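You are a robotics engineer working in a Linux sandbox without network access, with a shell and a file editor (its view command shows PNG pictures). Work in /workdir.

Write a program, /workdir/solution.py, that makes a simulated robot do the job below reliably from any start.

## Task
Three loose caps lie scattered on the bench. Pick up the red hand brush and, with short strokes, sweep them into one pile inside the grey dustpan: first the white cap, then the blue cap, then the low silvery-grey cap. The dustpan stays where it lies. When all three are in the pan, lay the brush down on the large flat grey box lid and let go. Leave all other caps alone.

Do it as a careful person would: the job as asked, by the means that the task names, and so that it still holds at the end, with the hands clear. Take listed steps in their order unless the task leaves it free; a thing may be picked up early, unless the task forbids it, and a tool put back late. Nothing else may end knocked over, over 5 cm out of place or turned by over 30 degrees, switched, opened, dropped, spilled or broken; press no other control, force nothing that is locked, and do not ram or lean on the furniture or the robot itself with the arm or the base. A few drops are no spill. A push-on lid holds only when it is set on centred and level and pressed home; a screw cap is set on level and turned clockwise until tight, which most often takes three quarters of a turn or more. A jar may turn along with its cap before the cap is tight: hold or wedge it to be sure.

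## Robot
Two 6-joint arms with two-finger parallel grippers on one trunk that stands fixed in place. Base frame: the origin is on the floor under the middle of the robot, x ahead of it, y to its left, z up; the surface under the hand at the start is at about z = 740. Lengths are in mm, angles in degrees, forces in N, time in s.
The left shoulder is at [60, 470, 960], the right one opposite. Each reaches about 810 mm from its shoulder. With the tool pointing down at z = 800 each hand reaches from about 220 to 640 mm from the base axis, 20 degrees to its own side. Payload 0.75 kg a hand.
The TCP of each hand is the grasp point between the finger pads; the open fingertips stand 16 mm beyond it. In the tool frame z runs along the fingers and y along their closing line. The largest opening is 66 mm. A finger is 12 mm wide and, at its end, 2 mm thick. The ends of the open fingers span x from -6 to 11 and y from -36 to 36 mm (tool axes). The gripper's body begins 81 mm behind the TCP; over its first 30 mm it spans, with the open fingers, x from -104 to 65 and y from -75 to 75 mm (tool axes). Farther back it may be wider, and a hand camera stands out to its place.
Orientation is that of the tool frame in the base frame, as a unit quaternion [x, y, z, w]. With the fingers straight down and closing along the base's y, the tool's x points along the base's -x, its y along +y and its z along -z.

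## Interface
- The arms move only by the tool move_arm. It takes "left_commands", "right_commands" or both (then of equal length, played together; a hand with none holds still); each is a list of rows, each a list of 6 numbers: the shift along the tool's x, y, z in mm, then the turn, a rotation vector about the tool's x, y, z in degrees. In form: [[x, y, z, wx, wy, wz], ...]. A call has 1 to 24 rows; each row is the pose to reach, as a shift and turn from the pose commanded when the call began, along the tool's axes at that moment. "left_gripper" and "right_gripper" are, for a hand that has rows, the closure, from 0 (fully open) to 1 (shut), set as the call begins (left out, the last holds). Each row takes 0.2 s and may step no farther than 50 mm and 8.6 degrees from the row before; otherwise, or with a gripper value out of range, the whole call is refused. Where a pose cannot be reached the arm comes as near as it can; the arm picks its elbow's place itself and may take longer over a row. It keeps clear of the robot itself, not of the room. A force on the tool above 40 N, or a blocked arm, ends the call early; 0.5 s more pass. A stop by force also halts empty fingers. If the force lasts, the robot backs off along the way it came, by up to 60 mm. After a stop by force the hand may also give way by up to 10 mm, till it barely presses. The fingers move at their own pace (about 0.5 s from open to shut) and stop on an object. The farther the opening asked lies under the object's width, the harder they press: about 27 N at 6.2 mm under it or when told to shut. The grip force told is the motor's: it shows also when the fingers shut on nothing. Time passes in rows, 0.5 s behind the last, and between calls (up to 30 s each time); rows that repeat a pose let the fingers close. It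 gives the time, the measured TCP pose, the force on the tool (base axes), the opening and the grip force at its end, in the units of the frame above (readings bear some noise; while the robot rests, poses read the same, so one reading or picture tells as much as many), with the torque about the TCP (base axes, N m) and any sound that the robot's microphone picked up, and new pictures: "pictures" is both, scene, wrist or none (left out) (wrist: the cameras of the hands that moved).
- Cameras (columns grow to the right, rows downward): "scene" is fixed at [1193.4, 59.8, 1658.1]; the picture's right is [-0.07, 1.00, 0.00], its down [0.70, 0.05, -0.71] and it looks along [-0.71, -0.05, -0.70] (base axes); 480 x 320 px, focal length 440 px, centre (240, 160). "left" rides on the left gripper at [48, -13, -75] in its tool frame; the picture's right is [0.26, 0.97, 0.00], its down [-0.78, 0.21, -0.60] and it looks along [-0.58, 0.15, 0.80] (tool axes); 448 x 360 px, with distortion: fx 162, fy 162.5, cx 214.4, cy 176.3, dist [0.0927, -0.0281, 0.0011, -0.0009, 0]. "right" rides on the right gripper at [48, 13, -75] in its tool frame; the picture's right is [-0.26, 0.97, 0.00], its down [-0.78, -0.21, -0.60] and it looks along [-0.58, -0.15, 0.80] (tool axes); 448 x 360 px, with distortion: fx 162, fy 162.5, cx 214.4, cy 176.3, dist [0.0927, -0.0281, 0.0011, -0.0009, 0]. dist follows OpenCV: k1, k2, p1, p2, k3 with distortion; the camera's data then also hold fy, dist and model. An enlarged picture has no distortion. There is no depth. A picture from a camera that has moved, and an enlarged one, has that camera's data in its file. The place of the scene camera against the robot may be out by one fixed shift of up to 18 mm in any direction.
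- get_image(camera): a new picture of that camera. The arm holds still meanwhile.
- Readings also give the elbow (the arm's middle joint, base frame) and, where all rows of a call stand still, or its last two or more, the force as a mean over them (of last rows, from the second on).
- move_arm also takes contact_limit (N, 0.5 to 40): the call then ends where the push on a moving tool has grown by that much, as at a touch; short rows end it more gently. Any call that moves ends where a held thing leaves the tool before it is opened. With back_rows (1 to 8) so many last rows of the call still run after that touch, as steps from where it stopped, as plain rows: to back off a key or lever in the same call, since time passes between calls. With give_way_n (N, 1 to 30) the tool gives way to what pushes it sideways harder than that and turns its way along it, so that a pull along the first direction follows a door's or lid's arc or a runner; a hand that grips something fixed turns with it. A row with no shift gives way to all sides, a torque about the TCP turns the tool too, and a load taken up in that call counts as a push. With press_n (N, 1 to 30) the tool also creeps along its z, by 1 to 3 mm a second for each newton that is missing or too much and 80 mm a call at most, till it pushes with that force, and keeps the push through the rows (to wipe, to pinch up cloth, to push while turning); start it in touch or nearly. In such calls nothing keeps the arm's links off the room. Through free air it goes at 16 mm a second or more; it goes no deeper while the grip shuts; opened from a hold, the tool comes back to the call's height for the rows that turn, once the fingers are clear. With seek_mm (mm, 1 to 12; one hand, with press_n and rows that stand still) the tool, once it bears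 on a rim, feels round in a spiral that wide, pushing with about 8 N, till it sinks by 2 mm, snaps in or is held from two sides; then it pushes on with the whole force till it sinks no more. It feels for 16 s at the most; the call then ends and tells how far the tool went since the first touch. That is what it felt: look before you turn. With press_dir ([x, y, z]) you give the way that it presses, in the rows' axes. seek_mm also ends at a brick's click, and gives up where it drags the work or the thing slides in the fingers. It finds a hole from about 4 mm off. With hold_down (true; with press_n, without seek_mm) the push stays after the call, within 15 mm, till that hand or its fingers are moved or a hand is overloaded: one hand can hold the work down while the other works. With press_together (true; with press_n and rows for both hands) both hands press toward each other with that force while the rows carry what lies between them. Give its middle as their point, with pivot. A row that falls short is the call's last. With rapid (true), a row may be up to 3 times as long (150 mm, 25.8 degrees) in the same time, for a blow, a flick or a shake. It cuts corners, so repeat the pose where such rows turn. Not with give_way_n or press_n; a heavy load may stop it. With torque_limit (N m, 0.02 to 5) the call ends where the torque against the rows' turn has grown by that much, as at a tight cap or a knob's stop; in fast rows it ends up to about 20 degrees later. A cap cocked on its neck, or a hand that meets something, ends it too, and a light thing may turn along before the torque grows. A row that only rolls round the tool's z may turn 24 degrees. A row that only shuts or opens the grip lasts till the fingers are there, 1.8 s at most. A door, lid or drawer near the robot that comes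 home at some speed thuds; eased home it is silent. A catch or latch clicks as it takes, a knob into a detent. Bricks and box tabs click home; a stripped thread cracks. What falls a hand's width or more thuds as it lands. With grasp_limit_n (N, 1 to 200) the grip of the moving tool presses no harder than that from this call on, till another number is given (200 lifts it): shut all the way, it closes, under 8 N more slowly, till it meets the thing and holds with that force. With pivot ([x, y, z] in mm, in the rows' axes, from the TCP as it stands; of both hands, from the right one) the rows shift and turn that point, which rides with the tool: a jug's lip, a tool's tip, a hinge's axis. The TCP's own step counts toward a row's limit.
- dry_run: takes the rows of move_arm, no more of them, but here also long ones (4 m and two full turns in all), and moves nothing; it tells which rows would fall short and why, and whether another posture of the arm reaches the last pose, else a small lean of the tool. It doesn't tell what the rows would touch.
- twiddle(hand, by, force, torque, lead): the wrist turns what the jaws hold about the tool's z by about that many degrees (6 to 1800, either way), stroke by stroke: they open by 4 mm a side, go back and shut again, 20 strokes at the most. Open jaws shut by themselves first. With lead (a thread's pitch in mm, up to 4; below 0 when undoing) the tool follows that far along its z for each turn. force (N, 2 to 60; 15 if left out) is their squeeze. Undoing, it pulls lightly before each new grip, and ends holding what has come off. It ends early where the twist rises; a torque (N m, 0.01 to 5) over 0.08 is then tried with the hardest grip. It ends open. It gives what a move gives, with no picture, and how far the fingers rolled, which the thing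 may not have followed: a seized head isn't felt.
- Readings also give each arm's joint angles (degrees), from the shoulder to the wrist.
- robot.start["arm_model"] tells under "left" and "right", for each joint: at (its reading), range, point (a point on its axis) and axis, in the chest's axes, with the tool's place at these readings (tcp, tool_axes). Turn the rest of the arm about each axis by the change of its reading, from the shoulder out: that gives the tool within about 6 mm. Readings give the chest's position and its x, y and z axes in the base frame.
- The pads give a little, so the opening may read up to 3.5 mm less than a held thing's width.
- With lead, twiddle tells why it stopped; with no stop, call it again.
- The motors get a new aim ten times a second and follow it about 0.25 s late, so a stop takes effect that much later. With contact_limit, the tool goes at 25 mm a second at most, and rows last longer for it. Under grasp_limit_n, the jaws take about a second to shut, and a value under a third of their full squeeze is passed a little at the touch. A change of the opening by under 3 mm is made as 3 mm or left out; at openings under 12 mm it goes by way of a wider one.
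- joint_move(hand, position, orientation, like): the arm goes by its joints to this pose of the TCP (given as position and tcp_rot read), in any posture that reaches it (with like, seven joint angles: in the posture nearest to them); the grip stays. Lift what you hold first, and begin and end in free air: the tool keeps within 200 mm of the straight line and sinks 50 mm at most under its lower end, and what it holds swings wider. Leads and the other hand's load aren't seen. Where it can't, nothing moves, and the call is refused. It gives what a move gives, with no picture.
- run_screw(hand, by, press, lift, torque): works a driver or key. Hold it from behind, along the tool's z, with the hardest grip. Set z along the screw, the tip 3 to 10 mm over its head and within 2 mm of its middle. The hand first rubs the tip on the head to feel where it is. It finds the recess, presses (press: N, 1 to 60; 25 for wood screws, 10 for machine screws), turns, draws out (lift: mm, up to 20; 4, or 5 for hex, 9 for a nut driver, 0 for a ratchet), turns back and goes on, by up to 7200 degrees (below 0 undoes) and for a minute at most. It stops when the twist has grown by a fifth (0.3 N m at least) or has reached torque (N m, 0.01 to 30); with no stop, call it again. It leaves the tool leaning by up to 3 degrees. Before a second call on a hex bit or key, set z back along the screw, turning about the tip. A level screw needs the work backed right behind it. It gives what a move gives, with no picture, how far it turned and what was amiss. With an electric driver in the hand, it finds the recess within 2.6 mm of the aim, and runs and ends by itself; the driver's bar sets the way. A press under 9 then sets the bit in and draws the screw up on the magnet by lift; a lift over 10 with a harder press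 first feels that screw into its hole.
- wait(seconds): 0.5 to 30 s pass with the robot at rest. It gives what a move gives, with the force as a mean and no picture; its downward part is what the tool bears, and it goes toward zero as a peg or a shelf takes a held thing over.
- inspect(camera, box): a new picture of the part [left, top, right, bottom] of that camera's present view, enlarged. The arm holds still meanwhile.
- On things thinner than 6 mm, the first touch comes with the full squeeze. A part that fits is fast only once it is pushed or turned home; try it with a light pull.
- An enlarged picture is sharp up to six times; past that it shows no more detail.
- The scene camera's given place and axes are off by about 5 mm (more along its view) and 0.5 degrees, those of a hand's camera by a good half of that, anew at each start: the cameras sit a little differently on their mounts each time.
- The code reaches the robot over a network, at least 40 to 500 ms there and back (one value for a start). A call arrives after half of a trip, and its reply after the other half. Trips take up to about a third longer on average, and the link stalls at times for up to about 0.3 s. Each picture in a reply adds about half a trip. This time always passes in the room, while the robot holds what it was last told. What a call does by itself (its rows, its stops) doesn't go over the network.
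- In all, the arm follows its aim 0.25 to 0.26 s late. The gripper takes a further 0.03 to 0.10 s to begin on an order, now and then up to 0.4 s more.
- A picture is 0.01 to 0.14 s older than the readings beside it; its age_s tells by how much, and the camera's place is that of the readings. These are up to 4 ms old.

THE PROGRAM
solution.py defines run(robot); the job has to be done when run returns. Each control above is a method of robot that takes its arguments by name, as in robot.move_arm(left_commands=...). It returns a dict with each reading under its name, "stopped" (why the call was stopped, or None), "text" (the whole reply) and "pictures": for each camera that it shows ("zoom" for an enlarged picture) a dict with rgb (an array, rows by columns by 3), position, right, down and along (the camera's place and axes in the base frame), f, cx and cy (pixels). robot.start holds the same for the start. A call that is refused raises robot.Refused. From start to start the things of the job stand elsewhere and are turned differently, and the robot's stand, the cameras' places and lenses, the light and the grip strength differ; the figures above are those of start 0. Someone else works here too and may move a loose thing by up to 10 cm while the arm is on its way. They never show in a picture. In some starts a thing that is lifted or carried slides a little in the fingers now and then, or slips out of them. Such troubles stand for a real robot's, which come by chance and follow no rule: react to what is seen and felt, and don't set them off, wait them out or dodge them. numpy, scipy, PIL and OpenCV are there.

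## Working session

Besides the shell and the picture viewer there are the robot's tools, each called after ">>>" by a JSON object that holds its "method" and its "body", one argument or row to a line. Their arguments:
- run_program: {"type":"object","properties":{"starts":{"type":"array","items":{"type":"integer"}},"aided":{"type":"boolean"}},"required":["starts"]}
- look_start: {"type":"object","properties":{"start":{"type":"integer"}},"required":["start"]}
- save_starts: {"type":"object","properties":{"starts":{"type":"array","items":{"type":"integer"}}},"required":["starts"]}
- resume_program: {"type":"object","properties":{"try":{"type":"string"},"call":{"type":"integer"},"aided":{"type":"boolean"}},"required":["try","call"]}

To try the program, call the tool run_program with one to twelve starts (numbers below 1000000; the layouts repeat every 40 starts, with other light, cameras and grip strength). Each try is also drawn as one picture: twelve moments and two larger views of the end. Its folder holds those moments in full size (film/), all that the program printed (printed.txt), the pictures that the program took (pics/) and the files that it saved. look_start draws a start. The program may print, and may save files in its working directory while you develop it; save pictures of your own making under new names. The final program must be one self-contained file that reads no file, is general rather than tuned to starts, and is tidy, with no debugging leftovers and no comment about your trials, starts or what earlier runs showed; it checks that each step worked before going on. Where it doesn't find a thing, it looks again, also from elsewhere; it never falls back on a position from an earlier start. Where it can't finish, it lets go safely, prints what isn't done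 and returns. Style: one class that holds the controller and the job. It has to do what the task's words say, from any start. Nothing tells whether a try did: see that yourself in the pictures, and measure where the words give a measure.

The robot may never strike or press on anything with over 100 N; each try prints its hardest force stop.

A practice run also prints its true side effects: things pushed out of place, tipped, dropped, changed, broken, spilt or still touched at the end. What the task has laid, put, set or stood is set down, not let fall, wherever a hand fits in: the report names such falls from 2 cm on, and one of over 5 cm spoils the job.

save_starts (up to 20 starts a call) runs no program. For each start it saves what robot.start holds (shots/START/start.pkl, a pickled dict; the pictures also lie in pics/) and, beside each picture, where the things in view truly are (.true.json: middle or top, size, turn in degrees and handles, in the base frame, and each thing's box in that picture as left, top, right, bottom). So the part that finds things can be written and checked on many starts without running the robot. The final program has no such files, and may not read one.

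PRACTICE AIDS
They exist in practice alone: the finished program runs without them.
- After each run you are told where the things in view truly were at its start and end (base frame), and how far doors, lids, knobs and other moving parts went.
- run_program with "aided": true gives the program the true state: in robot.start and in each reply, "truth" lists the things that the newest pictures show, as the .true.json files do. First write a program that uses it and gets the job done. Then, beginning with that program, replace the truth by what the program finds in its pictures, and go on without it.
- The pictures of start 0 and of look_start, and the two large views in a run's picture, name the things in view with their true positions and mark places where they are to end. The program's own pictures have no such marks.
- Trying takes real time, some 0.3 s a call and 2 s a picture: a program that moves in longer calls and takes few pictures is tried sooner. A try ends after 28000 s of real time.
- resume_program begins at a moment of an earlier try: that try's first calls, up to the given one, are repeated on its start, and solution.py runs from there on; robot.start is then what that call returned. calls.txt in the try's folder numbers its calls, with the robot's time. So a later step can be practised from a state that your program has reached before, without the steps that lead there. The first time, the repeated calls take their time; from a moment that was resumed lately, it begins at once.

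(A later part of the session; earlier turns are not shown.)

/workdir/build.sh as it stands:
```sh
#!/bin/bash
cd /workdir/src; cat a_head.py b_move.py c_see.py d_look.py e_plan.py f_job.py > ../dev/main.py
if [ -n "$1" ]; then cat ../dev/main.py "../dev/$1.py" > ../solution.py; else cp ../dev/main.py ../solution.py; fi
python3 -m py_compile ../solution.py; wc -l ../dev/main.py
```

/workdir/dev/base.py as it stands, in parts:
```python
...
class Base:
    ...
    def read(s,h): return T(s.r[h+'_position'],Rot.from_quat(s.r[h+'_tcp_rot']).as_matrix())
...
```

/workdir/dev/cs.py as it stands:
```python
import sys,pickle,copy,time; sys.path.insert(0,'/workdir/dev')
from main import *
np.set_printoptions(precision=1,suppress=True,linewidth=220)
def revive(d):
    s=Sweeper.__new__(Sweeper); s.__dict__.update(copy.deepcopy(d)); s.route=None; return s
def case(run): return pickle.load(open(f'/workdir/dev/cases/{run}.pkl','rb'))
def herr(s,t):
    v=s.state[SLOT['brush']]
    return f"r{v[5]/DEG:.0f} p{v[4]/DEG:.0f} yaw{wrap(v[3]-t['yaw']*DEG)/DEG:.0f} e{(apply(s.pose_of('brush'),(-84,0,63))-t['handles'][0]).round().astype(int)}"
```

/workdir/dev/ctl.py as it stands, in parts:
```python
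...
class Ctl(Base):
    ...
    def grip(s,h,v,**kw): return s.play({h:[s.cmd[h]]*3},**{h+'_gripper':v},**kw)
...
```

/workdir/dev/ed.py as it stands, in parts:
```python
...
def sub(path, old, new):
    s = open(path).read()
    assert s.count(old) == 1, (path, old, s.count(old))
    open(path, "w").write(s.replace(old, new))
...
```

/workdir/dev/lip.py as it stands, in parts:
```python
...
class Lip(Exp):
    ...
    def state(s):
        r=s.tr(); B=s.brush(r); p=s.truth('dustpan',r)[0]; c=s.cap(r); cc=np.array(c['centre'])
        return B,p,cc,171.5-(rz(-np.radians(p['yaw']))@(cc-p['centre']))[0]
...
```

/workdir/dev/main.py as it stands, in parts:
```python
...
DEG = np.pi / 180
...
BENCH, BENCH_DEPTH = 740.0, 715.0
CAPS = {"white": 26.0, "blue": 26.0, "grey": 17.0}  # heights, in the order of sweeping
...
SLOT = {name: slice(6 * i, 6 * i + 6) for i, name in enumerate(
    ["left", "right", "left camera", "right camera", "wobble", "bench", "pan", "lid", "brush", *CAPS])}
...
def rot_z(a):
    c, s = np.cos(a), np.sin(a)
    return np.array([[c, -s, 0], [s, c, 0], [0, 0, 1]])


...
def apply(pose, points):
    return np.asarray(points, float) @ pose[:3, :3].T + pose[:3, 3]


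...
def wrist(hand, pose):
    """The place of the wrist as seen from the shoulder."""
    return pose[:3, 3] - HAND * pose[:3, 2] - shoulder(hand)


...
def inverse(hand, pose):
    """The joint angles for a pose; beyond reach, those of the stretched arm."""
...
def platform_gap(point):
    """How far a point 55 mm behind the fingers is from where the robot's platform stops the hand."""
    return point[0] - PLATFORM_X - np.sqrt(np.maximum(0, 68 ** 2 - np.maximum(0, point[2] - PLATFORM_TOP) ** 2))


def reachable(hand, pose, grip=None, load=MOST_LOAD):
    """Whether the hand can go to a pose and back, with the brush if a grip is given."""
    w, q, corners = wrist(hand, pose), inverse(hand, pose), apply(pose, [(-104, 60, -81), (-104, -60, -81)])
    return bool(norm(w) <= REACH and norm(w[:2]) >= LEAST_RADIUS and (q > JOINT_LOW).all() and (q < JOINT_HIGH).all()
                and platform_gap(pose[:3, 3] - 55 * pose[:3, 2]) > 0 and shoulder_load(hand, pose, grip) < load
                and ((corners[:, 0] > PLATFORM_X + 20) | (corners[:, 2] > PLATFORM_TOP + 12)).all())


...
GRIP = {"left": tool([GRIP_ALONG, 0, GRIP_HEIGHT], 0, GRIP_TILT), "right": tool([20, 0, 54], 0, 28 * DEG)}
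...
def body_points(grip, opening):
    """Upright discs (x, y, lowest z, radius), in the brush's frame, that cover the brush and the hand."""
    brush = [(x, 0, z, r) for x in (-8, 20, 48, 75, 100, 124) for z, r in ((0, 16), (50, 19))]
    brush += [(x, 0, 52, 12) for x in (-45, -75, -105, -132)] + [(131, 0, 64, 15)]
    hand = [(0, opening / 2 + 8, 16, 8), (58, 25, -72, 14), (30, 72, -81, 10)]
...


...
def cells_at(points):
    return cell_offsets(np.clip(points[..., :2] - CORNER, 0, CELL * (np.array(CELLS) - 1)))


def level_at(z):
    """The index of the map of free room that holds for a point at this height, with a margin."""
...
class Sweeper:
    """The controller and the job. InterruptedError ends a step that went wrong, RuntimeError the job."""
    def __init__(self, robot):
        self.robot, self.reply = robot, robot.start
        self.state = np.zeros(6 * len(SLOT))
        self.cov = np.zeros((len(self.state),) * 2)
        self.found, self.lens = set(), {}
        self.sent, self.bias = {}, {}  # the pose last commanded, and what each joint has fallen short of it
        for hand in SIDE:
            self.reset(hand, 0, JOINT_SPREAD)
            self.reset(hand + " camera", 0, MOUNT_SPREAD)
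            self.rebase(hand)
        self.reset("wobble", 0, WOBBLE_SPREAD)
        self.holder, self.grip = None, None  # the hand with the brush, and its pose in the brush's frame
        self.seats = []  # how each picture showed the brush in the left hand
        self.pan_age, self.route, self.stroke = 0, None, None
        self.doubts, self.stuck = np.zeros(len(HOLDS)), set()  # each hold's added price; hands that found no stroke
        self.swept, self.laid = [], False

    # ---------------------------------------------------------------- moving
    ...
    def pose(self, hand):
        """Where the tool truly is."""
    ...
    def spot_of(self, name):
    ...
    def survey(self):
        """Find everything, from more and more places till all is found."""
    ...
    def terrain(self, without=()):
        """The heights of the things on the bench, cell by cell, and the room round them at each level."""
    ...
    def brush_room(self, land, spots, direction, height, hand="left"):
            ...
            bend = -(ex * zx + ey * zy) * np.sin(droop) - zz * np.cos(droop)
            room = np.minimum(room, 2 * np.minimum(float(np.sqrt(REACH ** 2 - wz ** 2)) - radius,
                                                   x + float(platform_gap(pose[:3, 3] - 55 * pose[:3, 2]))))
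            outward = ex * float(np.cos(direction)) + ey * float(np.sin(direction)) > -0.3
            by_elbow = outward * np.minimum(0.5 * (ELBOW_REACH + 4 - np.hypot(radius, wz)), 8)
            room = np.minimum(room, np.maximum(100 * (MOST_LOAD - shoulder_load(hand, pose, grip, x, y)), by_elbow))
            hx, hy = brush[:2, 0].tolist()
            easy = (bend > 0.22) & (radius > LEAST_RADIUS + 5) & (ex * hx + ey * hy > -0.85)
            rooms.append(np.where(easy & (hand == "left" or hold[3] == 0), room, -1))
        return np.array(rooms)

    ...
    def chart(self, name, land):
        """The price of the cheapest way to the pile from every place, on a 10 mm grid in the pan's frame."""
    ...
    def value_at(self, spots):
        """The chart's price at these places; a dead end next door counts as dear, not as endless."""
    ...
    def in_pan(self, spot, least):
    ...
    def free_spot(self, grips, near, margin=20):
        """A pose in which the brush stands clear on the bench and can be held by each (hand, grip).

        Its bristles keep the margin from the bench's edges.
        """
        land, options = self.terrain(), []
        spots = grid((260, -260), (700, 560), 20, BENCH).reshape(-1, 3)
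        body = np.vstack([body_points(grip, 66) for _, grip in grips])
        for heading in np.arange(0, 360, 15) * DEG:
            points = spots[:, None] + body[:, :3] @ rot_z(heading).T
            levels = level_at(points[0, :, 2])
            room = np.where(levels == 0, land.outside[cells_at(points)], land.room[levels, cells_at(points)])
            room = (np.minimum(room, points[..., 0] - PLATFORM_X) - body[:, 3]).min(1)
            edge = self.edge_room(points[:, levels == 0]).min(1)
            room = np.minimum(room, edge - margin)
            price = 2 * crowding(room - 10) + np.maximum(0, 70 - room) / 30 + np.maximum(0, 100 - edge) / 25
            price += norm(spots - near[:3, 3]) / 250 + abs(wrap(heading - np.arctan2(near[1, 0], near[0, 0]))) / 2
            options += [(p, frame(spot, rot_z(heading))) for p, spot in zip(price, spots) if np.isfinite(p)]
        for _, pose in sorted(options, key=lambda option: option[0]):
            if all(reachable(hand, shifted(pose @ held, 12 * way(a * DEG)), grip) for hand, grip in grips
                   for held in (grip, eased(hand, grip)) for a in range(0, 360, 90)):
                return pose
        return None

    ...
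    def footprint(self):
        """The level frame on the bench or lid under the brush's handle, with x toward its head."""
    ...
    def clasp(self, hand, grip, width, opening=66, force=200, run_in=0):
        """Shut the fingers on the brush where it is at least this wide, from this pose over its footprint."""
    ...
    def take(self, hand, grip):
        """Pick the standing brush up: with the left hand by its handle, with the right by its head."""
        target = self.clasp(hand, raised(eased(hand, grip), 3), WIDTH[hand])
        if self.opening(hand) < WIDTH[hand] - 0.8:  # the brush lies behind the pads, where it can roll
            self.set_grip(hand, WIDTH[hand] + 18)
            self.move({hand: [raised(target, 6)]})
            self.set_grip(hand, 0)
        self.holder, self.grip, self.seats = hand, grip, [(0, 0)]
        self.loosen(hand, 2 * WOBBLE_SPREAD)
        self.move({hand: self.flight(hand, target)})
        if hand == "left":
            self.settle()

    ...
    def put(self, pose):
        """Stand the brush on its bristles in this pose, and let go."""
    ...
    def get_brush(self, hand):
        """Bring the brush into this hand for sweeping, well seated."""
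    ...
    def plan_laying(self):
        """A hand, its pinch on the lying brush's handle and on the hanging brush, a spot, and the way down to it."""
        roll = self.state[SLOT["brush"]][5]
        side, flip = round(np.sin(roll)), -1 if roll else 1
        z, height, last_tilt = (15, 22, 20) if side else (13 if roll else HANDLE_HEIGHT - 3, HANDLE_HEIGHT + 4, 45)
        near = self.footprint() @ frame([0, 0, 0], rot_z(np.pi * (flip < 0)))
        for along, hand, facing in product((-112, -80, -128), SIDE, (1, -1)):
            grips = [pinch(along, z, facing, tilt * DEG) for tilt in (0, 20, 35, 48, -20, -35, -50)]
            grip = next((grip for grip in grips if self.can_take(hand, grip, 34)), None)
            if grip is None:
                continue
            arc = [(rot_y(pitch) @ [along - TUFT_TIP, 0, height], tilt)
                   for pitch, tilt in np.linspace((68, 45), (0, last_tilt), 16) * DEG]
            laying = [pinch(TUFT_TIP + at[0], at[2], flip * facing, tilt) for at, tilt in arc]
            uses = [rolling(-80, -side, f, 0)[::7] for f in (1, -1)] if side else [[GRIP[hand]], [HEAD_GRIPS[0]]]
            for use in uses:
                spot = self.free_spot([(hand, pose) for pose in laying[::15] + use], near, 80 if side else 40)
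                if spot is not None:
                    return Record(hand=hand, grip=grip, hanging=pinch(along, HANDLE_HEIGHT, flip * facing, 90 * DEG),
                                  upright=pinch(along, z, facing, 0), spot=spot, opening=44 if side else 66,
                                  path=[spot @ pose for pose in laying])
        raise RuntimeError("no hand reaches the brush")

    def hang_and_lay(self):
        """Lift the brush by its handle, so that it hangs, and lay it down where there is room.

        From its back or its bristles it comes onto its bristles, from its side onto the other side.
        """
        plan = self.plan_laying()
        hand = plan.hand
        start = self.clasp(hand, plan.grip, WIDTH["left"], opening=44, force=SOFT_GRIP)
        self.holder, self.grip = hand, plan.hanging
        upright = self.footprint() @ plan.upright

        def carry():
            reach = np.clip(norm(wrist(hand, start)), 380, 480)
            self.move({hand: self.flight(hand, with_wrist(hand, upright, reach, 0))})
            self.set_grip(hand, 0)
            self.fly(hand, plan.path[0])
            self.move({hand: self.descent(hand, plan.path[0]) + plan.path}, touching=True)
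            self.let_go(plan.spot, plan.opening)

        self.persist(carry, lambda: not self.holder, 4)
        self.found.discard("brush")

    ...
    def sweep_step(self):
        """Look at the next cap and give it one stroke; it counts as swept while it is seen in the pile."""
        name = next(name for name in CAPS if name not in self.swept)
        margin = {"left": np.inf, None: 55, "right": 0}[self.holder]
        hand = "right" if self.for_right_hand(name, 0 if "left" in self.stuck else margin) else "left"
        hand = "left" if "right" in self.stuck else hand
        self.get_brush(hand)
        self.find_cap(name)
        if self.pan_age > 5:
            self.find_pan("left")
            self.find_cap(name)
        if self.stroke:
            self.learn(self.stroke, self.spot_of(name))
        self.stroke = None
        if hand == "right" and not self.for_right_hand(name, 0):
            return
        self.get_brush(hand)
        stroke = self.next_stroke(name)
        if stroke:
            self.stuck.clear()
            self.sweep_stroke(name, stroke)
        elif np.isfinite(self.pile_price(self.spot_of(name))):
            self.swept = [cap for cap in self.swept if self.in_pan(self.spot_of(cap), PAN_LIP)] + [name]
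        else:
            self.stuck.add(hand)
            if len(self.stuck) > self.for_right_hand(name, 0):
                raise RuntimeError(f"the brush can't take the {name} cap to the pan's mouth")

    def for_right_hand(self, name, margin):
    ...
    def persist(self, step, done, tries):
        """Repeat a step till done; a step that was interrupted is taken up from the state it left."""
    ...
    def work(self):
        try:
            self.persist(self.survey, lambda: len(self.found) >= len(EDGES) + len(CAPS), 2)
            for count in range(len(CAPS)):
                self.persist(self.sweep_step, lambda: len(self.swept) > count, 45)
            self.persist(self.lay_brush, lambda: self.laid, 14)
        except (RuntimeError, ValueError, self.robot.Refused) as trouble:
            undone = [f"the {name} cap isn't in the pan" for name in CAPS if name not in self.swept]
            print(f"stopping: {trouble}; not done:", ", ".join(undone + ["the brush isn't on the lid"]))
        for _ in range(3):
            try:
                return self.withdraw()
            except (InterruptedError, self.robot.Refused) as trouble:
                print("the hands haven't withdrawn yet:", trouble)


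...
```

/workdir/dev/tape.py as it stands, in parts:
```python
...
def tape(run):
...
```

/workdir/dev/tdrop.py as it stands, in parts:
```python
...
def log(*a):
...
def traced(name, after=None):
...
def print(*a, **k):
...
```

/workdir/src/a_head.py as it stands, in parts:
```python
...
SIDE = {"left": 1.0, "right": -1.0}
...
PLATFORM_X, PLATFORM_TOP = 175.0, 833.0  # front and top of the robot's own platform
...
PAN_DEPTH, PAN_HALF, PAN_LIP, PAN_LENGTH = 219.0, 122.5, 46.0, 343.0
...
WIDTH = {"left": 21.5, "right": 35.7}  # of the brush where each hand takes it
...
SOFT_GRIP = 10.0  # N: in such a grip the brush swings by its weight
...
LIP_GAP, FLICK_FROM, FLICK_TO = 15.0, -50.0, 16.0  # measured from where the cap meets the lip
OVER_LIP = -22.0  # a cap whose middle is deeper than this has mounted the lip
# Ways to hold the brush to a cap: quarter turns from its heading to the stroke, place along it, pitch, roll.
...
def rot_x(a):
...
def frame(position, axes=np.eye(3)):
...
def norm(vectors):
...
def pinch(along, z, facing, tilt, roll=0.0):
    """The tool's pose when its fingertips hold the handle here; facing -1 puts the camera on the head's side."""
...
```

```bash
cd /workdir/dev && cat t_plan2.py; cat tape.py | head -30; grep -v "look\|track_caps" ../runs/067_start404/log.txt | grep "next_stroke\|survey\|bench\|pan\[.*\]/.*e\[.*$" | grep -v find_cap | cut -c1-150 | awk '/grey/ || !/next_stroke/'
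```

```text
from cs import *
for run in sys.argv[1:]:
    for q in case(run)['searches'][-1:]:
        s=revive(q['me']); t=time.time(); ok=s.search_brush(q['views'],*q['args']); t1=time.time()
        try: p=s.plan_laying(); o=f"{p.hand} {p.spot[:2,3]} yaw {np.arctan2(p.spot[1,0],p.spot[0,0])/DEG:.0f}"
        except RuntimeError as e: o=e
        print(run,ok,herr(s,q['truth']),o,f"{t1-t:.0f}s {time.time()-t1:.0f}s")
import pickle,sys,numpy as np
sys.path.insert(0,'/workdir/dev')
from main import *
np.set_printoptions(precision=1,suppress=True,linewidth=220)
def tape(run):
    f=open(f'/workdir/runs/{run}/tape.pkl','rb'); o=[]
    while True:
        try: o.append(pickle.load(f))
        except Exception: return o
def pose_in(r,h): return frame(r[h+'_position'],Rotation.from_quat(r[h+'_tcp_rot']).as_matrix())
if __name__=='__main__':
    T=tape(sys.argv[1]); h=sys.argv[2]
    for i in range(int(sys.argv[3]),min(len(T),int(sys.argv[4]))):
        n,k,r=T[i]; p=pose_in(r,h)
        print(i,r['time_s'],'rows',len(k.get(h+'_commands',[])),p[:3,3],'reach %.0f'%norm(wrist(h,p)),np.array(r[h+'_joint angles'])[[0,1,3,4,5,6]],'F',np.array(r[h+'_wrist_force']),'w',r[h+'_gripper_width'],(r['stopped'] or '')[:18])
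[7 22s] survey 
   pan[663 440]/-119 e[10 -4]/-1.2
   bench[205 503]/-1
[184 510s] find_pan pan[663 437]/-120 e[ 8 -5]/-0.5
[313 830s] next_stroke grey at [ 494.4 -173.5] dir -44 turn 75 L 95.0 hold [  1. 116.   3.   0.]  price 90.1
[316 843s] next_stroke grey at [522.3 -82.7] dir -22 turn 97 L 75.0 hold [ 1. 60.  3.  0.]  price 88.0
[319 854s] next_stroke grey at [513.4  -7.7] dir -14 turn 105 L 120.0 hold [  1. 116.  14.   0.]  price 86.5
[322 865s] next_stroke grey at [482.  108.8] dir 16 turn 135 L 100.0 hold [  1. 116.  14.   0.]  price 83.9
[325 878s] next_stroke grey at [407.1 173.3] dir 46 turn 165 L 120.0 hold [  1. 116.  14.   0.]  price 82.4
[329 892s] find_pan pan[666 436]/-119 e[11 -6]/-0.5
[347 930s] next_stroke grey at [291.5 210.1] dir 53 turn 172 L 25.0 hold [  1. 116.  14.   0.]  price 80.5
[350 941s] next_stroke grey at [265.9 210.2] dir 45 turn 165 L 15.0 hold [  1. 116.  14.  14.]  price 80.6
[353 950s] next_stroke grey at [251.9 213.5] dir 60 turn -180 L 75.0 hold [ 1. 60.  6.  0.]  price 78.7
[374 998s] next_stroke grey at [176.7 205.6] dir 68 turn -172 L 40.0 hold [  1.  25.   3. -14.]  price 77.3
[396 1055s] next_stroke grey at [131.4 206.9] dir 68 turn -172 L 20.0 hold [ 1. 60.  6.  0.]  price 78.2
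[400 1069s] next_stroke grey at [107.7 203.3] dir 75 turn -165 L 15.0 hold [ 1. 60.  6.  0.]  price 86.8
[404 1083s] next_stroke grey at [ 89.6 197.9] dir 68 turn -172 L 50.0 hold [ 1. 25.  3. 14.]  price 70.6
[409 1105s] next_stroke grey at [ 35.5 190.8] dir 90 turn -150 L 25.0 hold [  1.  60.   3. -28.]  price 59.1
[433 1157s] next_stroke grey at [ 11.3 174.7] dir 68 turn -172 L 35.0 hold [ 1. 25.  3. 28.]  price 45.7
[455 1213s] next_stroke grey at [-18.9 169.5] dir -119 turn 0 L 15.0 hold [ -1. 116.   3. -14.]  price 48.1
[458 1225s] next_stroke grey at [ -8.8 167.9] dir -112 turn 7 L 25.0 hold [ -1.  60.   3. -28.]  price 52.7
[462 1238s] next_stroke grey at [ 12.  173.3] dir 68 turn -172 L 35.0 hold [ 1. 25.  3. 28.]  price 55.0
[500 1320s] next_stroke grey at [ 13.  170.2] dir 91 turn -150 L 45.0 hold [  1.  25.   3. -28.]  price 40.6
[523 1380s] next_stroke grey at [-25.3 150.1] dir 98 turn -142 L 80.0 hold [  1. 120.  25. -28.]  price 22.7
[543 1425s] next_stroke grey at [-86.9 107.9] dir -127 turn -7 L 35.0 hold [ -1. 116.  14. -28.]  price 15.4
[546 1437s] next_stroke grey at [-55.5 101.3] dir 136 turn -105 L 40.0 hold [  1. 120.  25. -28.]  price 11.9
[549 1448s] next_stroke grey at [-66.9  64.7] dir -142 turn -22 L 25.0 hold [ -1.  92.   3. -28.]  price 8.4
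[569 1492s] next_stroke grey at [-49.2  55.2] dir -127 turn -7 L 40.0 hold [-1. 92.  3.  0.] MOUNT gap 20 price 6.8
[573 1501s] next_stroke grey at [-30.8  55. ] dir -119 turn 0 L 20.0 hold [-1. 60.  3.  0.] MOUNT gap 2 price 7.6
[577 1511s] next_stroke grey at [-29.4  54. ] dir -135 turn -15 L 25.0 hold [ -1. 116.   3. -14.] MOUNT gap 0 price 8.4
[638 1655s] next_stroke grey at [-14.7  51.3] dir -142 turn -22 L 110.0 hold [ -1. 116.  14. -14.]  price 2.9
[664 1712s] next_stroke grey at [80.5  0. ] dir -75 turn 45 L 15.0 hold [ -1.  25.   3. -14.]  price 1.4
[684 1763s] next_stroke grey at [82.8  5.8] stays
```

```bash
cd /workdir/dev && cat cs.py | head -30; cat > t_marg.py <<'EOF'
from tape import *
import time, copy
T = tape("067_start404")
r = T[313][2]
class R: start = T[0][2]
def mk(dx, dy, da=0):
    s = Sweeper(R); s.state = r["state"].copy(); s.holder, s.grip = "left", GRIP["left"]; s.swept = ["white", "blue"]
    for n in ("pan", "bench", "lid", *CAPS): s.state[SLOT[n]][:2] += dx, dy
    s.state[SLOT["pan"]][3] += da * DEG
    return s
if __name__ == "__main__":
  for dy in (-6, 2, 10):
    o = []
    for dx in (-16, -8, 0, 4, 8):
        s = mk(dx, dy); t = time.time()
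        s.route = s.chart("grey", s.terrain(["grey"]))
        o.append("%4.0f" % s.value_at(s.spot_of("grey")[None])[0])
    print(dy, o, "%.0fs" % (time.time() - t), flush=True)
EOF
cd .. && ./build.sh dbg && cd dev && OMP_NUM_THREADS=1 python3 t_marg.py
```

```text
import sys,pickle,copy,time; sys.path.insert(0,'/workdir/dev')
from main import *
np.set_printoptions(precision=1,suppress=True,linewidth=220)
def revive(d):
    s=Sweeper.__new__(Sweeper); s.__dict__.update(copy.deepcopy(d)); s.route=None; return s
def case(run): return pickle.load(open(f'/workdir/dev/cases/{run}.pkl','rb'))
def herr(s,t):
    v=s.state[SLOT['brush']]
    return f"r{v[5]/DEG:.0f} p{v[4]/DEG:.0f} yaw{wrap(v[3]-t['yaw']*DEG)/DEG:.0f} e{(apply(s.pose_of('brush'),(-84,0,63))-t['handles'][0]).round().astype(int)}"
1733 ../dev/main.py
-6 ['  56', '  75', '1000', '1000', '1000'] 2s
2 ['  54', '  64', '  81', '1000', '1000'] 2s
10 ['  52', '  62', '  79', '1000', '1000'] 2s
```

```bash
cd /workdir/dev && cat > t_marg2.py <<'EOF'
from t_marg import *
import main
def row(label):
    o = []
    for dx, dy in ((0, -6), (4, 2), (8, 2), (8, -6), (12, 2)):
        s = mk(dx, dy)
        s.route = s.chart("grey", s.terrain(["grey"]))
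        o.append("%4.0f" % s.value_at(s.spot_of("grey")[None])[0])
    print(label, o, flush=True)
for name, by in (("MOST_LOAD", 0.15), ("MOST_LOAD", 0.3), ("ELBOW_REACH", 6), ("ELBOW_REACH", 12), ("REACH", 4)):
    old = getattr(main, name); setattr(main, name, old + by); row((name, by)); setattr(main, name, old)
cr = Sweeper.cap_room
Sweeper.cap_room = lambda s, *a: np.where(cr(s, *a) == -1, -1, cr(s, *a) + 5); row("cap+5"); Sweeper.cap_room = cr
br = Sweeper.brush_room
for k in (3, 6):
    Sweeper.brush_room = lambda s, *a: np.where(br(s, *a) == -1, -1, br(s, *a) + k); row(f"brush+{k}")
EOF
OMP_NUM_THREADS=1 python3 t_marg2.py
```

```text
('MOST_LOAD', 0.15) ['1000', '1000', '1000', '1000', '1000']
('MOST_LOAD', 0.3) ['  79', '1000', '1000', '1000', '1000']
('ELBOW_REACH', 6) ['  72', '1000', '1000', '1000', '1000']
('ELBOW_REACH', 12) ['  58', '  71', ' 118', '  82', '1000']
('REACH', 4) ['1000', '1000', '1000', '1000', '1000']
cap+5 ['1000', '1000', '1000', '1000', '1000']
brush+3 ['  51', '  53', '  61', '  62', '  64']
brush+6 ['  46', '  47', '  49', '  49', '  53']
```

```bash
cd /workdir/dev && sed -n '/^def body_points/,/^def cell_offsets/p' ../src/a_head.py && cat > /tmp/e2.py <<'EOF'
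import sys; sys.path.insert(0,'/workdir/dev')
from ed import *
sub(A, "OVER_LIP = -22.0  # a cap whose middle is deeper than this has mounted the lip", "OVER_LIP = -19.5  # a cap whose middle is seen deeper than this has surely mounted the lip")
sub(F, """        self.holder, self.grip, self.seats = hand, grip, [(0, 0)]
""", """        self.holder, self.grip, self.seats = hand, grip, [(0, 0)]
        if grip[2, 1]:  # the brush follows a sideways lean of the pads by half
            self.grip = frame(grip[:3, 3], rot_x(-np.arctan(grip[2, 1] / grip[1, 1]) / 2) @ grip[:3, :3])
""")
sub(E, """            price += norm(spots - near[:3, 3]) / 250 +""", """            price += np.maximum(0, PLATFORM_X + 165 - points[:, levels == 0, 0].min(1)) / 50  # room to topple
            price += norm(spots - near[:3, 3]) / 250 +""")
sub(E, """rooms.append(np.where(easy & (hand == "left" or hold[3] == 0), room, -1))""", """rooms.append(np.where(easy & (hand == "left" or hold[3] == 0), room + self.slack, -1))""")
sub(B, """        self.swept, self.laid = [], False
""", """        self.slack = 0  # mm taken off the brush's margins where they leave no way
        self.swept, self.laid = [], False
""")
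sub(F, """        else:
            self.stuck.add(hand)
""", """        elif hand == "left" and not self.for_right_hand(name, 0) and self.slack < 6:
            self.slack, self.route, self.pan_age = self.slack + 3, None, np.inf
        else:
            self.stuck.add(hand)
""")
sub(F, """self.swept = [cap for cap in self.swept if self.in_pan(self.spot_of(cap), PAN_LIP)] + [name]
""", """self.swept = [cap for cap in self.swept if self.in_pan(self.spot_of(cap), PAN_LIP)] + [name]
            self.slack = 0
""")
sub(F, "len(self.swept) > count, 45)", "len(self.swept) > count, 60)")
sub(F, """        for along, hand, facing in product((-112, -80, -128), SIDE, (1, -1)):
            grips = [pinch(along, z, facing, tilt * DEG) for tilt in (0, 20, 35, 48, -20, -35, -50)]
""", """        for lean, along, hand, facing in product((0, 25, -25, 40, -40), (-112, -80, -128), SIDE, (1, -1)):
            grips = [pinch(along, z + abs(lean) / 7, facing, tilt * DEG, lean * DEG)
                     for tilt in (0, 20, 35, 48, -20, -35, -50)]
""")
sub(F, "start = self.clasp(hand, plan.grip, WIDTH[\"left\"], opening=44, force=SOFT_GRIP)", "start = self.clasp(hand, plan.grip, WIDTH[\"left\"], 44, SOFT_GRIP, run_in=25 * abs(plan.grip[2, 1]))")
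EOF
python3 /tmp/e2.py; cd ..; ./build.sh dbg; cat dev/tdrop.py | head -60
```

```text
def body_points(grip, opening):
    """Upright discs (x, y, lowest z, radius), in the brush's frame, that cover the brush and the hand."""
    brush = [(x, 0, z, r) for x in (-8, 20, 48, 75, 100, 124) for z, r in ((0, 16), (50, 19))]
    brush += [(x, 0, 52, 12) for x in (-45, -75, -105, -132)] + [(131, 0, 64, 15)]
    hand = [(0, opening / 2 + 8, 16, 8), (58, 25, -72, 14), (30, 72, -81, 10)]
    return np.array(brush + [(*apply(grip, (x, side * y, z)), r) for x, y, z, r in hand for side in (1, -1)])


def brush_at_cap(direction, hold, height):
    """The brush's pose as it pushes a cap of this height that lies on the bench at x = y = 0."""
    side, along, pitch, roll = hold
    heading = direction - side * np.pi / 2
    behind, z = CAP_RADIUS + 12 + height * np.tan(max(0, -roll)), 12 * abs(np.sin(roll))
    if along == DIPPED:
        behind, z = 0, max(1, height - 5 - 37 * np.tan(pitch))
    tip = (TUFT_TIP - along) * way(heading) - behind * way(direction) + [0, 0, BENCH + z]
    return frame(tip, rot_z(heading) @ rot_x(side * roll) @ rot_y(pitch)) @ frame([-TUFT_TIP, 0, 0])


def cell_offsets(vectors):
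1741 ../dev/main.py


# ---- debugging footer
import pickle, time, traceback
np.set_printoptions(precision=1, suppress=True, linewidth=220)
LOG = open("log.txt", "w")


def log(*a):
    print(*a, file=LOG, flush=True)


class Tape:
    def __init__(s, robot):
        s.robot, s.start, s.Refused, s.n, s.pics = robot, robot.start, robot.Refused, 0, 0
        s.file = open("tape.pkl", "wb"); pickle.dump(("start", {}, dict(robot.start)), s.file)
        s.truth = []
        s.note(robot.start)

    def note(s, r):
        if r.get("truth"): s.truth = r["truth"]

    def __getattr__(s, name):
        def call(**k):
            r = getattr(s.robot, name)(**k); s.n += 1
            pickle.dump((name, k, dict(r, state=s.me.state.copy(), holder=s.me.holder)), s.file); s.file.flush(); s.note(r)
            if r.get("stopped"): log("   STOPPED", s.n, r["stopped"][:50])
            return r
        return call


def true_of(truth, name, near):
    kinds = {"white": "ribbed cap", "blue": "ribbed cap", "grey": "short-shot cap", "pan": "dustpan", "lid": "packing box lid", "brush": "hand brush"}
    c = [t for t in truth if t["name"] == kinds.get(name)]
    if not c: return None
    t = min(c, key=lambda t: norm(np.array(t.get("centre", t.get("top")))[:2] - near[:2]))
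    p, a = np.array(t.get("centre", t.get("top")), float), t.get("yaw", 0) * DEG
    if name == "pan": p, a = p + 171.5 * way(a), a + np.pi
    return p, a


def err(self, name):
    v = self.state[SLOT[name]]; t = true_of(self.robot.truth, name, v)
    o = f"{name}{v[:2].round().astype(int)}"
    if name not in CAPS: o += f"/{wrap(v[3]) / DEG:.0f}"
    if name == "brush": o += f"/r{v[5] / DEG:.0f}/z{v[2] - BENCH:.0f}"
    if t is not None:
        o += f" e{(v[:2] - t[0][:2]).round().astype(int)}"
        if name not in CAPS: o += f"/{wrap((v[3] - t[1]) * (2 if name == 'lid' else 1)) / DEG / (2 if name == 'lid' else 1):.1f}"
    return o


def traced(name, after=None):
    inner = getattr(Sweeper, name)

    def outer(self, *a, **k):
        try:
            r = inner(self, *a, **k)
        except Exception as e:
            log(f"[{self.robot.n} {self.reply['time_s']:.0f}s] {name} raised {str(e)[:40]}"); raise
```

>>> {"method": "resume_program", "body": {
  "try": "066_start403",
  "call": 29,
  "aided": true
}}

```text
start 403: the program ran to its end; ended at 150 s after 8 calls; force stops 0; side effects: none; picture: runs/073_start403/film.png
truly, at the start (base frame, mm): hand brush middle [240.0, -185.0, 779.0], turned -80.0 degrees; ribbed cap middle [566.0, -104.0, 753.0], turned 4.0 degrees; dustpan middle [425.0, 294.0, 772.0], turned -91.0 degrees; ribbed cap middle [337.0, -46.0, 753.0], turned 156.0 degrees; short-shot cap middle [269.0, 49.0, 748.0], turned -76.0 degrees; packing box lid middle [540.0, -340.0, 749.0], turned -90.0 degrees; mould cleaner spray button middle [800.0, -245.0, 929.0], slid to -0.0 (shut 0.0, open 3.0); spare wear plate middle [730.0, -370.0, 751.0], turned -90.0 degrees; mould cleaner spray can middle [800.0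, -245.0, 829.0], turned 175.0 degrees
truly, at the end (base frame, mm): hand brush middle [210.0, -161.0, 770.0], turned -88.0 degrees; ribbed cap middle [566.0, -104.0, 753.0], turned 4.0 degrees; dustpan middle [425.0, 294.0, 772.0], turned -91.0 degrees; ribbed cap middle [337.0, -46.0, 753.0], turned 156.0 degrees; short-shot cap middle [269.0, 49.0, 748.0], turned -76.0 degrees; packing box lid middle [540.0, -340.0, 749.0], turned -90.0 degrees; marker pen middle [440.0, -700.0, 749.0], turned -70.0 degrees; sponge middle [540.0, -690.0, 756.0]
truly, parts that move: mould cleaner spray button slides from 0 (shut) to 3 (open) mm: -0 at the start, -0 to -0 on the way, -0 at the end
stopping: no hand reaches the brush; not done: the white cap isn't in the pan, the blue cap isn't in the pan, the grey cap isn't in the pan, the brush isn't on the lid
calls 8 swept 0 laid False wall 47
```

```bash
cd /workdir/dev && cat ../runs/073_start403/log.txt; cat > t_lean.py <<'EOF'
from tape import *
T = tape("073_start403")
class R: start = T[0][2]
s = Sweeper(R); s.state = T[-1][2]["state"].copy()
print(s.state[SLOT["brush"]], s.footprint()[:3, 3])
land = s.terrain()
for lean, along, hand, facing, tilt in product((40, -40, 50, -50), (-112, -80), SIDE, (1, -1), (0, 20, -20, 35, -35)):
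    grip = pinch(along, 13 + abs(lean) / 7, facing, tilt * DEG, lean * DEG); brush = s.footprint(); pose = brush @ grip
    if pose[0, 2] > 0: continue
    body = body_points(grip, 34)[-6:]; points = apply(brush, body[:, :3])
    room = land.room[level_at(points[:, 2]), cells_at(points)] - body[:, 3]
    q = inverse(hand, pose)
    print(lean, along, hand, facing, tilt, "room %.0f" % room.min(), "gap %.0f" % platform_gap(pose[:3, 3] - 55 * pose[:3, 2]), "reach %.0f" % norm(wrist(hand, pose)), (q / DEG).round(), reachable(hand, pose, grip))
EOF
python3 t_lean.py | head -50
```

```text
[7 125s] search_brush True brush[ 201 -160]/-89/r180/z69 e[-9  1]/-1.3
[7 125s] survey 
   brush[ 202 -161]/-90/r180/z69 e[-8  0]/-1.5
   pan[418 121]/89 e[-4 -1]/-0.4
   lid[ 537 -341]/90 e[-3 -1]/-0.2
   bench[193 451]/-0
   white[ 563 -107] e[-3 -3]
   blue[334 -47] e[-3 -1]
   grey[258  54] e[-11   5]
   offs [-0.1 -0.2 -0.3  1.   0.5  2.3  0.9 -0.1 -0.1 -3.   0.4  0. ]
[ 202.  -161.5  809.5    4.7    0.1    3.1] [ 201.9 -158.2  740. ]
-40 -112 left 1 0 room 72 gap -2 reach 585 [ 62.  68.  41.  35.  91. -33.] False
-40 -112 left 1 20 room 24 gap -5 reach 520 [ 59.  54.  73.  50.  65. -50.] False
-40 -112 left 1 -20 room 70 gap -4 reach 646 [ 66.  83.  11.  28. 120. -25.] False
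-40 -112 left 1 35 room -15 gap -10 reach 474 [ 58.  49.  88.  71.  53. -70.] False
-40 -112 left 1 -35 room 67 gap -9 reach 685 [ 68.  85.  11.  22. 131. -27.] False
-40 -112 left -1 0 room 72 gap -2 reach 585 [ 62.  68.  41.  35.  91. 147.] False
-40 -112 left -1 20 room 77 gap -5 reach 520 [ 59.  54.  73.  50.  65. 130.] False
-40 -112 left -1 -20 room 25 gap -4 reach 646 [ 66.  83.  11.  28. 120. 155.] False
-40 -112 left -1 35 room 77 gap -10 reach 474 [ 58.  49.  88.  71.  53. 110.] False
-40 -112 left -1 -35 room 45 gap -9 reach 685 [ 68.  85.  11.  22. 131. 153.] False
-40 -112 right 1 0 room 72 gap -2 reach 507 [ 57.  51.  77.  33.  79. 132.] False
-40 -112 right 1 20 room 24 gap -5 reach 565 [ 62.  63.  54.  22. 102. 141.] False
-40 -112 right 1 -20 room 70 gap -4 reach 446 [ 53.  43.  96.  52.  61. 115.] False
-40 -112 right 1 35 room -15 gap -10 reach 602 [ 65.  79.  24.  17. 125. 145.] False
-40 -112 right 1 -35 room 67 gap -9 reach 402 [ 51.  41. 108.  73.  54.  95.] False
-40 -112 right -1 0 room 72 gap -2 reach 507 [ 57.  51.  77.  33.  79. -48.] False
-40 -112 right -1 20 room 77 gap -5 reach 565 [ 62.  63.  54.  22. 102. -39.] False
-40 -112 right -1 -20 room 25 gap -4 reach 446 [ 53.  43.  96.  52.  61. -65.] False
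-40 -112 right -1 35 room 77 gap -10 reach 602 [ 65.  79.  24.  17. 125. -35.] False
-40 -112 right -1 -35 room 45 gap -9 reach 402 [ 51.  41. 108.  73.  54. -85.] False
-40 -80 left 1 0 room 89 gap -2 reach 613 [ 63.  83.  11.  36. 103. -23.] False
-40 -80 left 1 20 room 5 gap -4 reach 548 [ 61.  59.  62.  49.  68. -44.] False
-40 -80 left 1 -20 room 89 gap -4 reach 675 [ 67.  83.  11.  29. 119. -23.] False
-40 -80 left 1 35 room 1 gap -9 reach 501 [ 60.  53.  80.  68.  53. -63.] False
-40 -80 left 1 -35 room 88 gap -9 reach 715 [ 69.  85.  11.  23. 131. -26.] False
-40 -80 left -1 0 room 89 gap -2 reach 613 [ 63.  83.  11.  36. 103. 157.] False
-40 -80 left -1 20 room 90 gap -4 reach 548 [ 61.  59.  62.  49.  68. 136.] False
-40 -80 left -1 -20 room 56 gap -4 reach 675 [ 67.  83.  11.  29. 119. 157.] False
-40 -80 left -1 35 room 90 gap -9 reach 501 [ 60.  53.  80.  68.  53. 117.] False
-40 -80 left -1 -35 room 75 gap -9 reach 715 [ 69.  85.  11.  23. 131. 154.] False
-40 -80 right 1 0 room 89 gap -2 reach 481 [ 55.  47.  86.  33.  76. 128.] False
-40 -80 right 1 20 room 5 gap -4 reach 537 [ 60.  57.  66.  21.  96. 137.] False
-40 -80 right 1 -20 room 89 gap -4 reach 422 [ 50.  41. 103.  52.  60. 110.] False
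-40 -80 right 1 35 room 1 gap -9 reach 573 [ 64.  67.  49.  14. 113. 140.] False
-40 -80 right 1 -35 room 88 gap -9 reach 379 [ 48.  39. 114.  73.  54.  90.] False
-40 -80 right -1 0 room 89 gap -2 reach 481 [ 55.  47.  86.  33.  76. -52.] False
-40 -80 right -1 20 room 90 gap -4 reach 537 [ 60.  57.  66.  21.  96. -43.] False
-40 -80 right -1 -20 room 56 gap -4 reach 422 [ 50.  41. 103.  52.  60. -70.] False
-40 -80 right -1 35 room 90 gap -9 reach 573 [ 64.  67.  49.  14. 113. -40.] False
-40 -80 right -1 -35 room 75 gap -9 reach 379 [ 48.  39. 114.  73.  54. -90.] False
-50 -112 left 1 0 room -0 gap 5 reach 599 [ 60.  77.  28.  43. 102. -31.] False
-50 -112 left 1 20 room 24 gap 2 reach 535 [ 57.  59.  67.  55.  74. -50.] True
-50 -112 left 1 -20 room -11 gap 3 reach 658 [ 64.  85.  11.  37. 123. -26.] False
-50 -112 left 1 35 room -15 gap -3 reach 488 [ 56.  54.  84.  73.  62. -66.] False
-50 -112 left 1 -35 room -8 gap -3 reach 695 [ 67.  86.  11.  30. 134. -29.] False
-50 -112 left -1 0 room -4 gap 5 reach 599 [ 60.  77.  28.  43. 102. 149.] False
-50 -112 left -1 20 room -11 gap 2 reach 535 [ 57.  59.  67.  55.  74. 130.] True
-50 -112 left -1 -20 room 25 gap 3 reach 658 [ 64.  85.  11.  37. 123. 154.] False
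-50 -112 left -1 35 room -4 gap -3 reach 488 [ 56.  54.  84.  73.  62. 114.] False
```

```bash
cd /workdir/dev && diff dbg.py tdrop.py
```

```text
116a117,154
> 
> 
> def brush_truth(self):
>     t = [t for t in self.robot.truth if t["name"] == "hand brush"]
>     if not t: return "no truth"
>     t = t[0]; h = np.array(t["handles"][0]); pan = self.pose_of("pan")
>     return (f"true tilt {t['tilt']} yaw {t['yaw']:.0f} centre z {t['centre'][2] - BENCH:.0f} handle z {h[2] - BENCH:.0f} in pan frame c{local(pan, t['centre'])[:2].round()} h{local(pan, h)[:2].round()}"
>             f" est r{self.state[SLOT['brush']][5] / DEG:.0f} p{self.state[SLOT['brush']][4] / DEG:.0f} handle err {(apply(self.pose_of('brush'), (-84, 0, 63)) - h).round()}")
> 
> 
> traced("find_brush", lambda self, r: "@@ " + brush_truth(self))
> traced("hang_and_lay", lambda self, r, *a: "@@")
> traced("roll_over", lambda self, r, *a: f"@@ {r}")
> traced("clasp", lambda self, r, hand, *a, **k: f"@@ {hand} w {self.opening(hand):.1f} " + brush_truth(self))
> 
> 
> def work(self):
>     self.survey(); rng = np.random.default_rng(int(self.spot_of("pan")[0] * 1000)); good = 0
>     for trial in range(6):
>         try:
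>             self.persist(lambda: self.get_brush("left"), lambda: self.holder == "left", 6)
>         except RuntimeError as e:
>             log("@@ FAILED", e); print("failed:", e); break
>         good = trial
>         if trial == 5: break
>         for _ in range(2000):
>             at = apply(self.pose_of("pan"), (rng.uniform(-80, 330), rng.uniform(-200, 200), 0)) * [1, 1, 0] + [0, 0, BENCH]
>             brush = frame(at, rot_z(rng.uniform(-np.pi, np.pi))) @ frame([-30, 0, 0])
>             pose = self.aloft("left", brush @ self.grip)
>             if self.edge_room(apply(brush, [(-60, 0, 0), (30, 0, 0), (130, 0, 0)])).min() > 60 and reachable("left", pose, self.grip): break
>         try:
>             self.fly("left", pose)
>             log("@@ DROP", self.robot.n, local(self.pose_of("pan"), at)[:2].round())
>             self.set_grip("left", 30)
>         except InterruptedError: pass
>         if self.holder: self.note_fall()
>     print("recovered", good, "of", good + (good < 5))
> Sweeper.work = work
```

```bash
cd /workdir/dev && python3 - <<'EOF'
s = open("tdrop.py").read()
i = s.index("def work(self):")
s = s[:i] + '''traced("plan_laying", lambda self, r: f"@@ {r.hand} lean {np.arcsin(r.grip[2, 1]) / DEG:.0f} at {self.footprint()[:2, 3]}")


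def work(self):
    self.survey(); rng = np.random.default_rng(int(self.spot_of("pan")[0] * 1000)); good = 0
    for trial, x in enumerate((340, 330, 322, 314, 0)):
        try:
            self.persist(lambda: self.get_brush("left"), lambda: self.holder == "left", 6)
        except RuntimeError as e:
            log("@@ FAILED", e); print("failed:", e); break
        good = trial
        if not x: break
        brush = frame([x - 15, rng.uniform(270, 330), BENCH], rot_z((-90 + rng.uniform(-8, 8)) * DEG))
        try:
            self.put(brush @ frame([0, 0, 0], rot_x(17 * DEG)))
        except InterruptedError: pass
        log("@@ DROP", self.robot.n, x)
        self.found.discard("brush")
    print("recovered", good, "of", good + (good < 4))
Sweeper.work = work
'''
open("tnear.py", "w").write(s)
EOF
cd ..; ./build.sh tnear; python3 dev/lay.py $(seq 0 39) 2>/dev/null | cut -c1-150 | head -45
```

```text
1741 ../dev/main.py
0 pan [503.  146.7] 93 bench [214. 460.] [607. -54.] [436. -46.] [331.  56.]
1 pan [507.6 453.1] -44 bench [230. 516.] [593. -17.] [430. -25.] [343.  98.]
2 pan [477.  302.1] -29 bench [190. 448.] [568. -47.] [390. -55.] [231.  39.]
3 pan [422.  122.5] 89 bench [180. 456.] [ 566. -104.] [337. -46.] [269.  49.]
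4 pan [652.5 444.4] -118 bench [226. 496.] [526. -41.] [400.  10.] [264.  94.]
5 pan [727.8 221.6] 147 bench [182. 520.] [ 623. -106.] [411.  12.] [247.  86.]
6 pan [695.9 318. ] 157 bench [240. 520.] [607.  80.] [462.  77.] [256. 123.]
7 pan [677.4 308. ] -178 bench [238. 536.] [588. -30.] [434.   5.] [346. 107.]
8 pan [434.3 181.5] 60 bench [182. 548.] [618.  60.] [354.  56.] [249. 148.]
9 pan [457.6 259.8] -9 bench [186. 432.] [596. -68.] [411. -36.] [246.  30.]
10 pan [728.3 466. ] -121 bench [226. 480.] [593.  33.] [450.  10.] [345. 107.]
11 pan [601.8  85.6] 99 bench [160. 456.] [551. -90.] [350. -40.] [252.  51.]
12 pan [491.1 155.7] 51 bench [190. 496.] [572. -49.] [397.  16.] [298. 108.]
13 pan [624.3 432.3] -79 bench [178. 532.] [558. -62.] [381.   7.] [278. 104.]
14 pan [450.6 482.8] -9 bench [230. 660.] [704. 195.] [450. 160.] [271. 232.]
15 pan [432.9 258.5] -21 bench [186. 440.] [618. -53.] [413. -63.] [346.  17.]
16 pan [485.6 232.2] 9 bench [170. 428.] [571. -78.] [383. -41.] [253.  49.]
17 pan [451.2 408.2] -71 bench [174. 445.] [604. -28.] [354. -10.] [280.  60.]
18 pan [718.2 286.9] -173 bench [194. 516.] [566. -70.] [354.  15.] [281. 115.]
19 pan [471.8 304.8] -19 bench [206. 496.] [592. -39.] [384. -22.] [275.  93.]
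20 pan [507.9  86.2] 98 bench [190. 510.] [559.  12.] [361.  12.] [276. 103.]
21 pan [379.9 460. ] -4 bench [194. 560.] [610.  97.] [334.  55.] [344. 168.]
22 pan [454.8 328.3] 20 bench [194. 540.] [584.  71.] [410.  91.] [310. 151.]
23 pan [568.9 452.4] -46 bench [238. 484.] [597.  28.] [433.  -5.] [315. 100.]
24 pan [608.2 304.7] -66 bench [218. 364.] [ 661. -135.] [ 432. -140.] [323. -49.]
25 pan [438.3 431.4] -15 bench [198. 608.] [614.  99.] [400. 110.] [293. 202.]
26 pan [556.1 510.3] -51 bench [200. 576.] [600.  56.] [409.  62.] [256. 132.]
27 pan [363.9 362.5] 21 bench [194. 544.] [592. -13.] [385.  61.] [310. 160.]
28 pan [543.8 270. ] 68 bench [190. 600.] [650. 112.] [405. 121.] [313. 202.]
29 pan [508.4 283.9] -6 bench [198. 475.] [639. -80.] [413.   7.] [342. 103.]
30 pan [522.7 432. ] -59 bench [190. 508.] [556. -84.] [380.   3.] [320. 110.]
31 pan [611.7 435.8] -102 bench [178. 444.] [ 636. -111.] [400. -40.] [225.  39.]
32 pan [606.9 347.7] 164 bench [200. 536.] [575. -25.] [359.  72.] [229. 154.]
33 pan [633.9 548.8] -95 bench [230. 556.] [615.  75.] [430.  73.] [397. 164.]
34 pan [355.4 404.1] 6 bench [194. 540.] [560.  93.] [414.  77.] [251. 136.]
35 pan [655.2 248.3] 160 bench [180. 484.] [ 593. -123.] [350. -40.] [264.  50.]
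36 pan [292.2 270.1] 5 bench [198. 455.] [600. -70.] [340. -50.] [247.  55.]
37 pan [649.4 301.1] -136 bench [184. 412.] [ 619. -124.] [ 402. -101.] [263. -11.]
38 pan [583.2 154.9] 116 bench [190. 508.] [598. -36.] [400.  60.] [233. 136.]
39 pan [461.3 526.5] -60 bench [182. 564.] [604. 107.] [350.  60.] [261. 147.]
```

>>> {"method": "run_program", "body": {
  "starts": [445,458,475],
  "aided": true
}}

```text
start 445: the program ran to its end; ended at 207 s after 87 calls; force stops 0; side effects: hand brush is still touched; picture: runs/074_start445/film.png
truly, at the start (base frame, mm): hand brush middle [254.0, -257.0, 779.0], turned -87.0 degrees; ribbed cap middle [623.0, -106.0, 753.0], turned 93.0 degrees; dustpan middle [584.0, 315.0, 772.0], turned -33.0 degrees; ribbed cap middle [411.0, 12.0, 753.0], turned 108.0 degrees; short-shot cap middle [247.0, 86.0, 748.0], turned 105.0 degrees; packing box lid middle [480.0, -322.0, 749.0], turned 162.0 degrees
truly, at the end (base frame, mm): hand brush middle [277.0, 312.0, 803.0], turned -76.0 degrees; ribbed cap middle [623.0, -106.0, 753.0], turned 93.0 degrees; dustpan middle [584.0, 315.0, 772.0], turned -33.0 degrees; ribbed cap middle [411.0, 12.0, 753.0], turned 108.0 degrees; short-shot cap middle [247.0, 86.0, 748.0], turned 105.0 degrees; packing box lid middle [480.0, -322.0, 749.0], turned 162.0 degrees; marker pen middle [490.0, -650.0, 749.0], turned -70.0 degrees; sponge middle [590.0, -640.0, 756.0]
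truly, parts that move: right bench drawer slides from 0 (shut) to 360 (open) mm: 0 at the start, 0 to 0 on the way, 0 at the end; mould cleaner spray button slides from 0 (shut) to 3 (open) mm: -0 at the start, -0 to -0 on the way, -0 at the end; left bench drawer slides from 0 (shut) to 360 (open) mm: 0 at the start, 0 to 0 on the way, 0 at the end
recovered 4 of 4
calls 87 swept 0 laid False wall 154

start 458: the program ran to its end; ended at 223 s after 95 calls; force stops 0; side effects: hand brush is still touched; picture: runs/074_start458/film.png
truly, at the start (base frame, mm): hand brush middle [246.0, -210.0, 779.0], turned 75.0 degrees; ribbed cap middle [566.0, -70.0, 753.0], turned -7.0 degrees; dustpan middle [548.0, 266.0, 772.0], turned 7.0 degrees; ribbed cap middle [354.0, 15.0, 753.0], turned 27.0 degrees; short-shot cap middle [281.0, 115.0, 748.0], turned 63.0 degrees; packing box lid middle [540.0, -290.0, 749.0], turned -90.0 degrees
truly, at the end (base frame, mm): hand brush middle [292.0, 327.0, 789.0], turned -79.0 degrees; ribbed cap middle [566.0, -70.0, 753.0], turned -7.0 degrees; dustpan middle [548.0, 266.0, 772.0], turned 7.0 degrees; ribbed cap middle [347.0, 20.0, 753.0], turned 34.0 degrees; short-shot cap middle [276.0, 111.0, 748.0], turned 66.0 degrees; packing box lid middle [544.0, -294.0, 749.0], turned -90.0 degrees; marker pen middle [440.0, -650.0, 749.0], turned -70.0 degrees; sponge middle [540.0, -640.0, 756.0]
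truly, parts that move: mould cleaner spray button slides from 0 (shut) to 3 (open) mm: -0 at the start, -0 to -0 on the way, -0 at the end; mould release spray button slides from 0 (shut) to 3 (open) mm: -0 at the start, -0 to -0 on the way, -0 at the end
trying again: the brush isn't where it was
recovered 4 of 4
calls 95 swept 0 laid False wall 168

start 475: the program ran to its end; ended at 150 s after 58 calls; force stops 0; side effects: hand brush is still touched; picture: runs/074_start475/film.png
truly, at the start (base frame, mm): hand brush middle [294.0, -236.0, 779.0], turned 106.0 degrees; ribbed cap middle [593.0, -123.0, 753.0], turned -153.0 degrees; dustpan middle [494.0, 307.0, 772.0], turned -20.0 degrees; ribbed cap middle [350.0, -40.0, 753.0], turned -90.0 degrees; short-shot cap middle [264.0, 50.0, 748.0], turned -140.0 degrees; packing box lid middle [540.0, -340.0, 749.0], turned -90.0 degrees
truly, at the end (base frame, mm): hand brush middle [286.0, 313.0, 791.0], turned -83.0 degrees; ribbed cap middle [593.0, -123.0, 753.0], turned -153.0 degrees; dustpan middle [494.0, 307.0, 772.0], turned -20.0 degrees; ribbed cap middle [350.0, -40.0, 753.0], turned -90.0 degrees; short-shot cap middle [264.0, 50.0, 748.0], turned -140.0 degrees; packing box lid middle [540.0, -340.0, 749.0], turned -90.0 degrees; marker pen middle [440.0, -700.0, 749.0], turned -70.0 degrees; sponge middle [540.0, -690.0, 756.0]
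truly, parts that move: mould cleaner spray button slides from 0 (shut) to 3 (open) mm: -0 at the start, -0 to -0 on the way, -0 at the end
recovered 4 of 4
calls 58 swept 0 laid False wall 116
```

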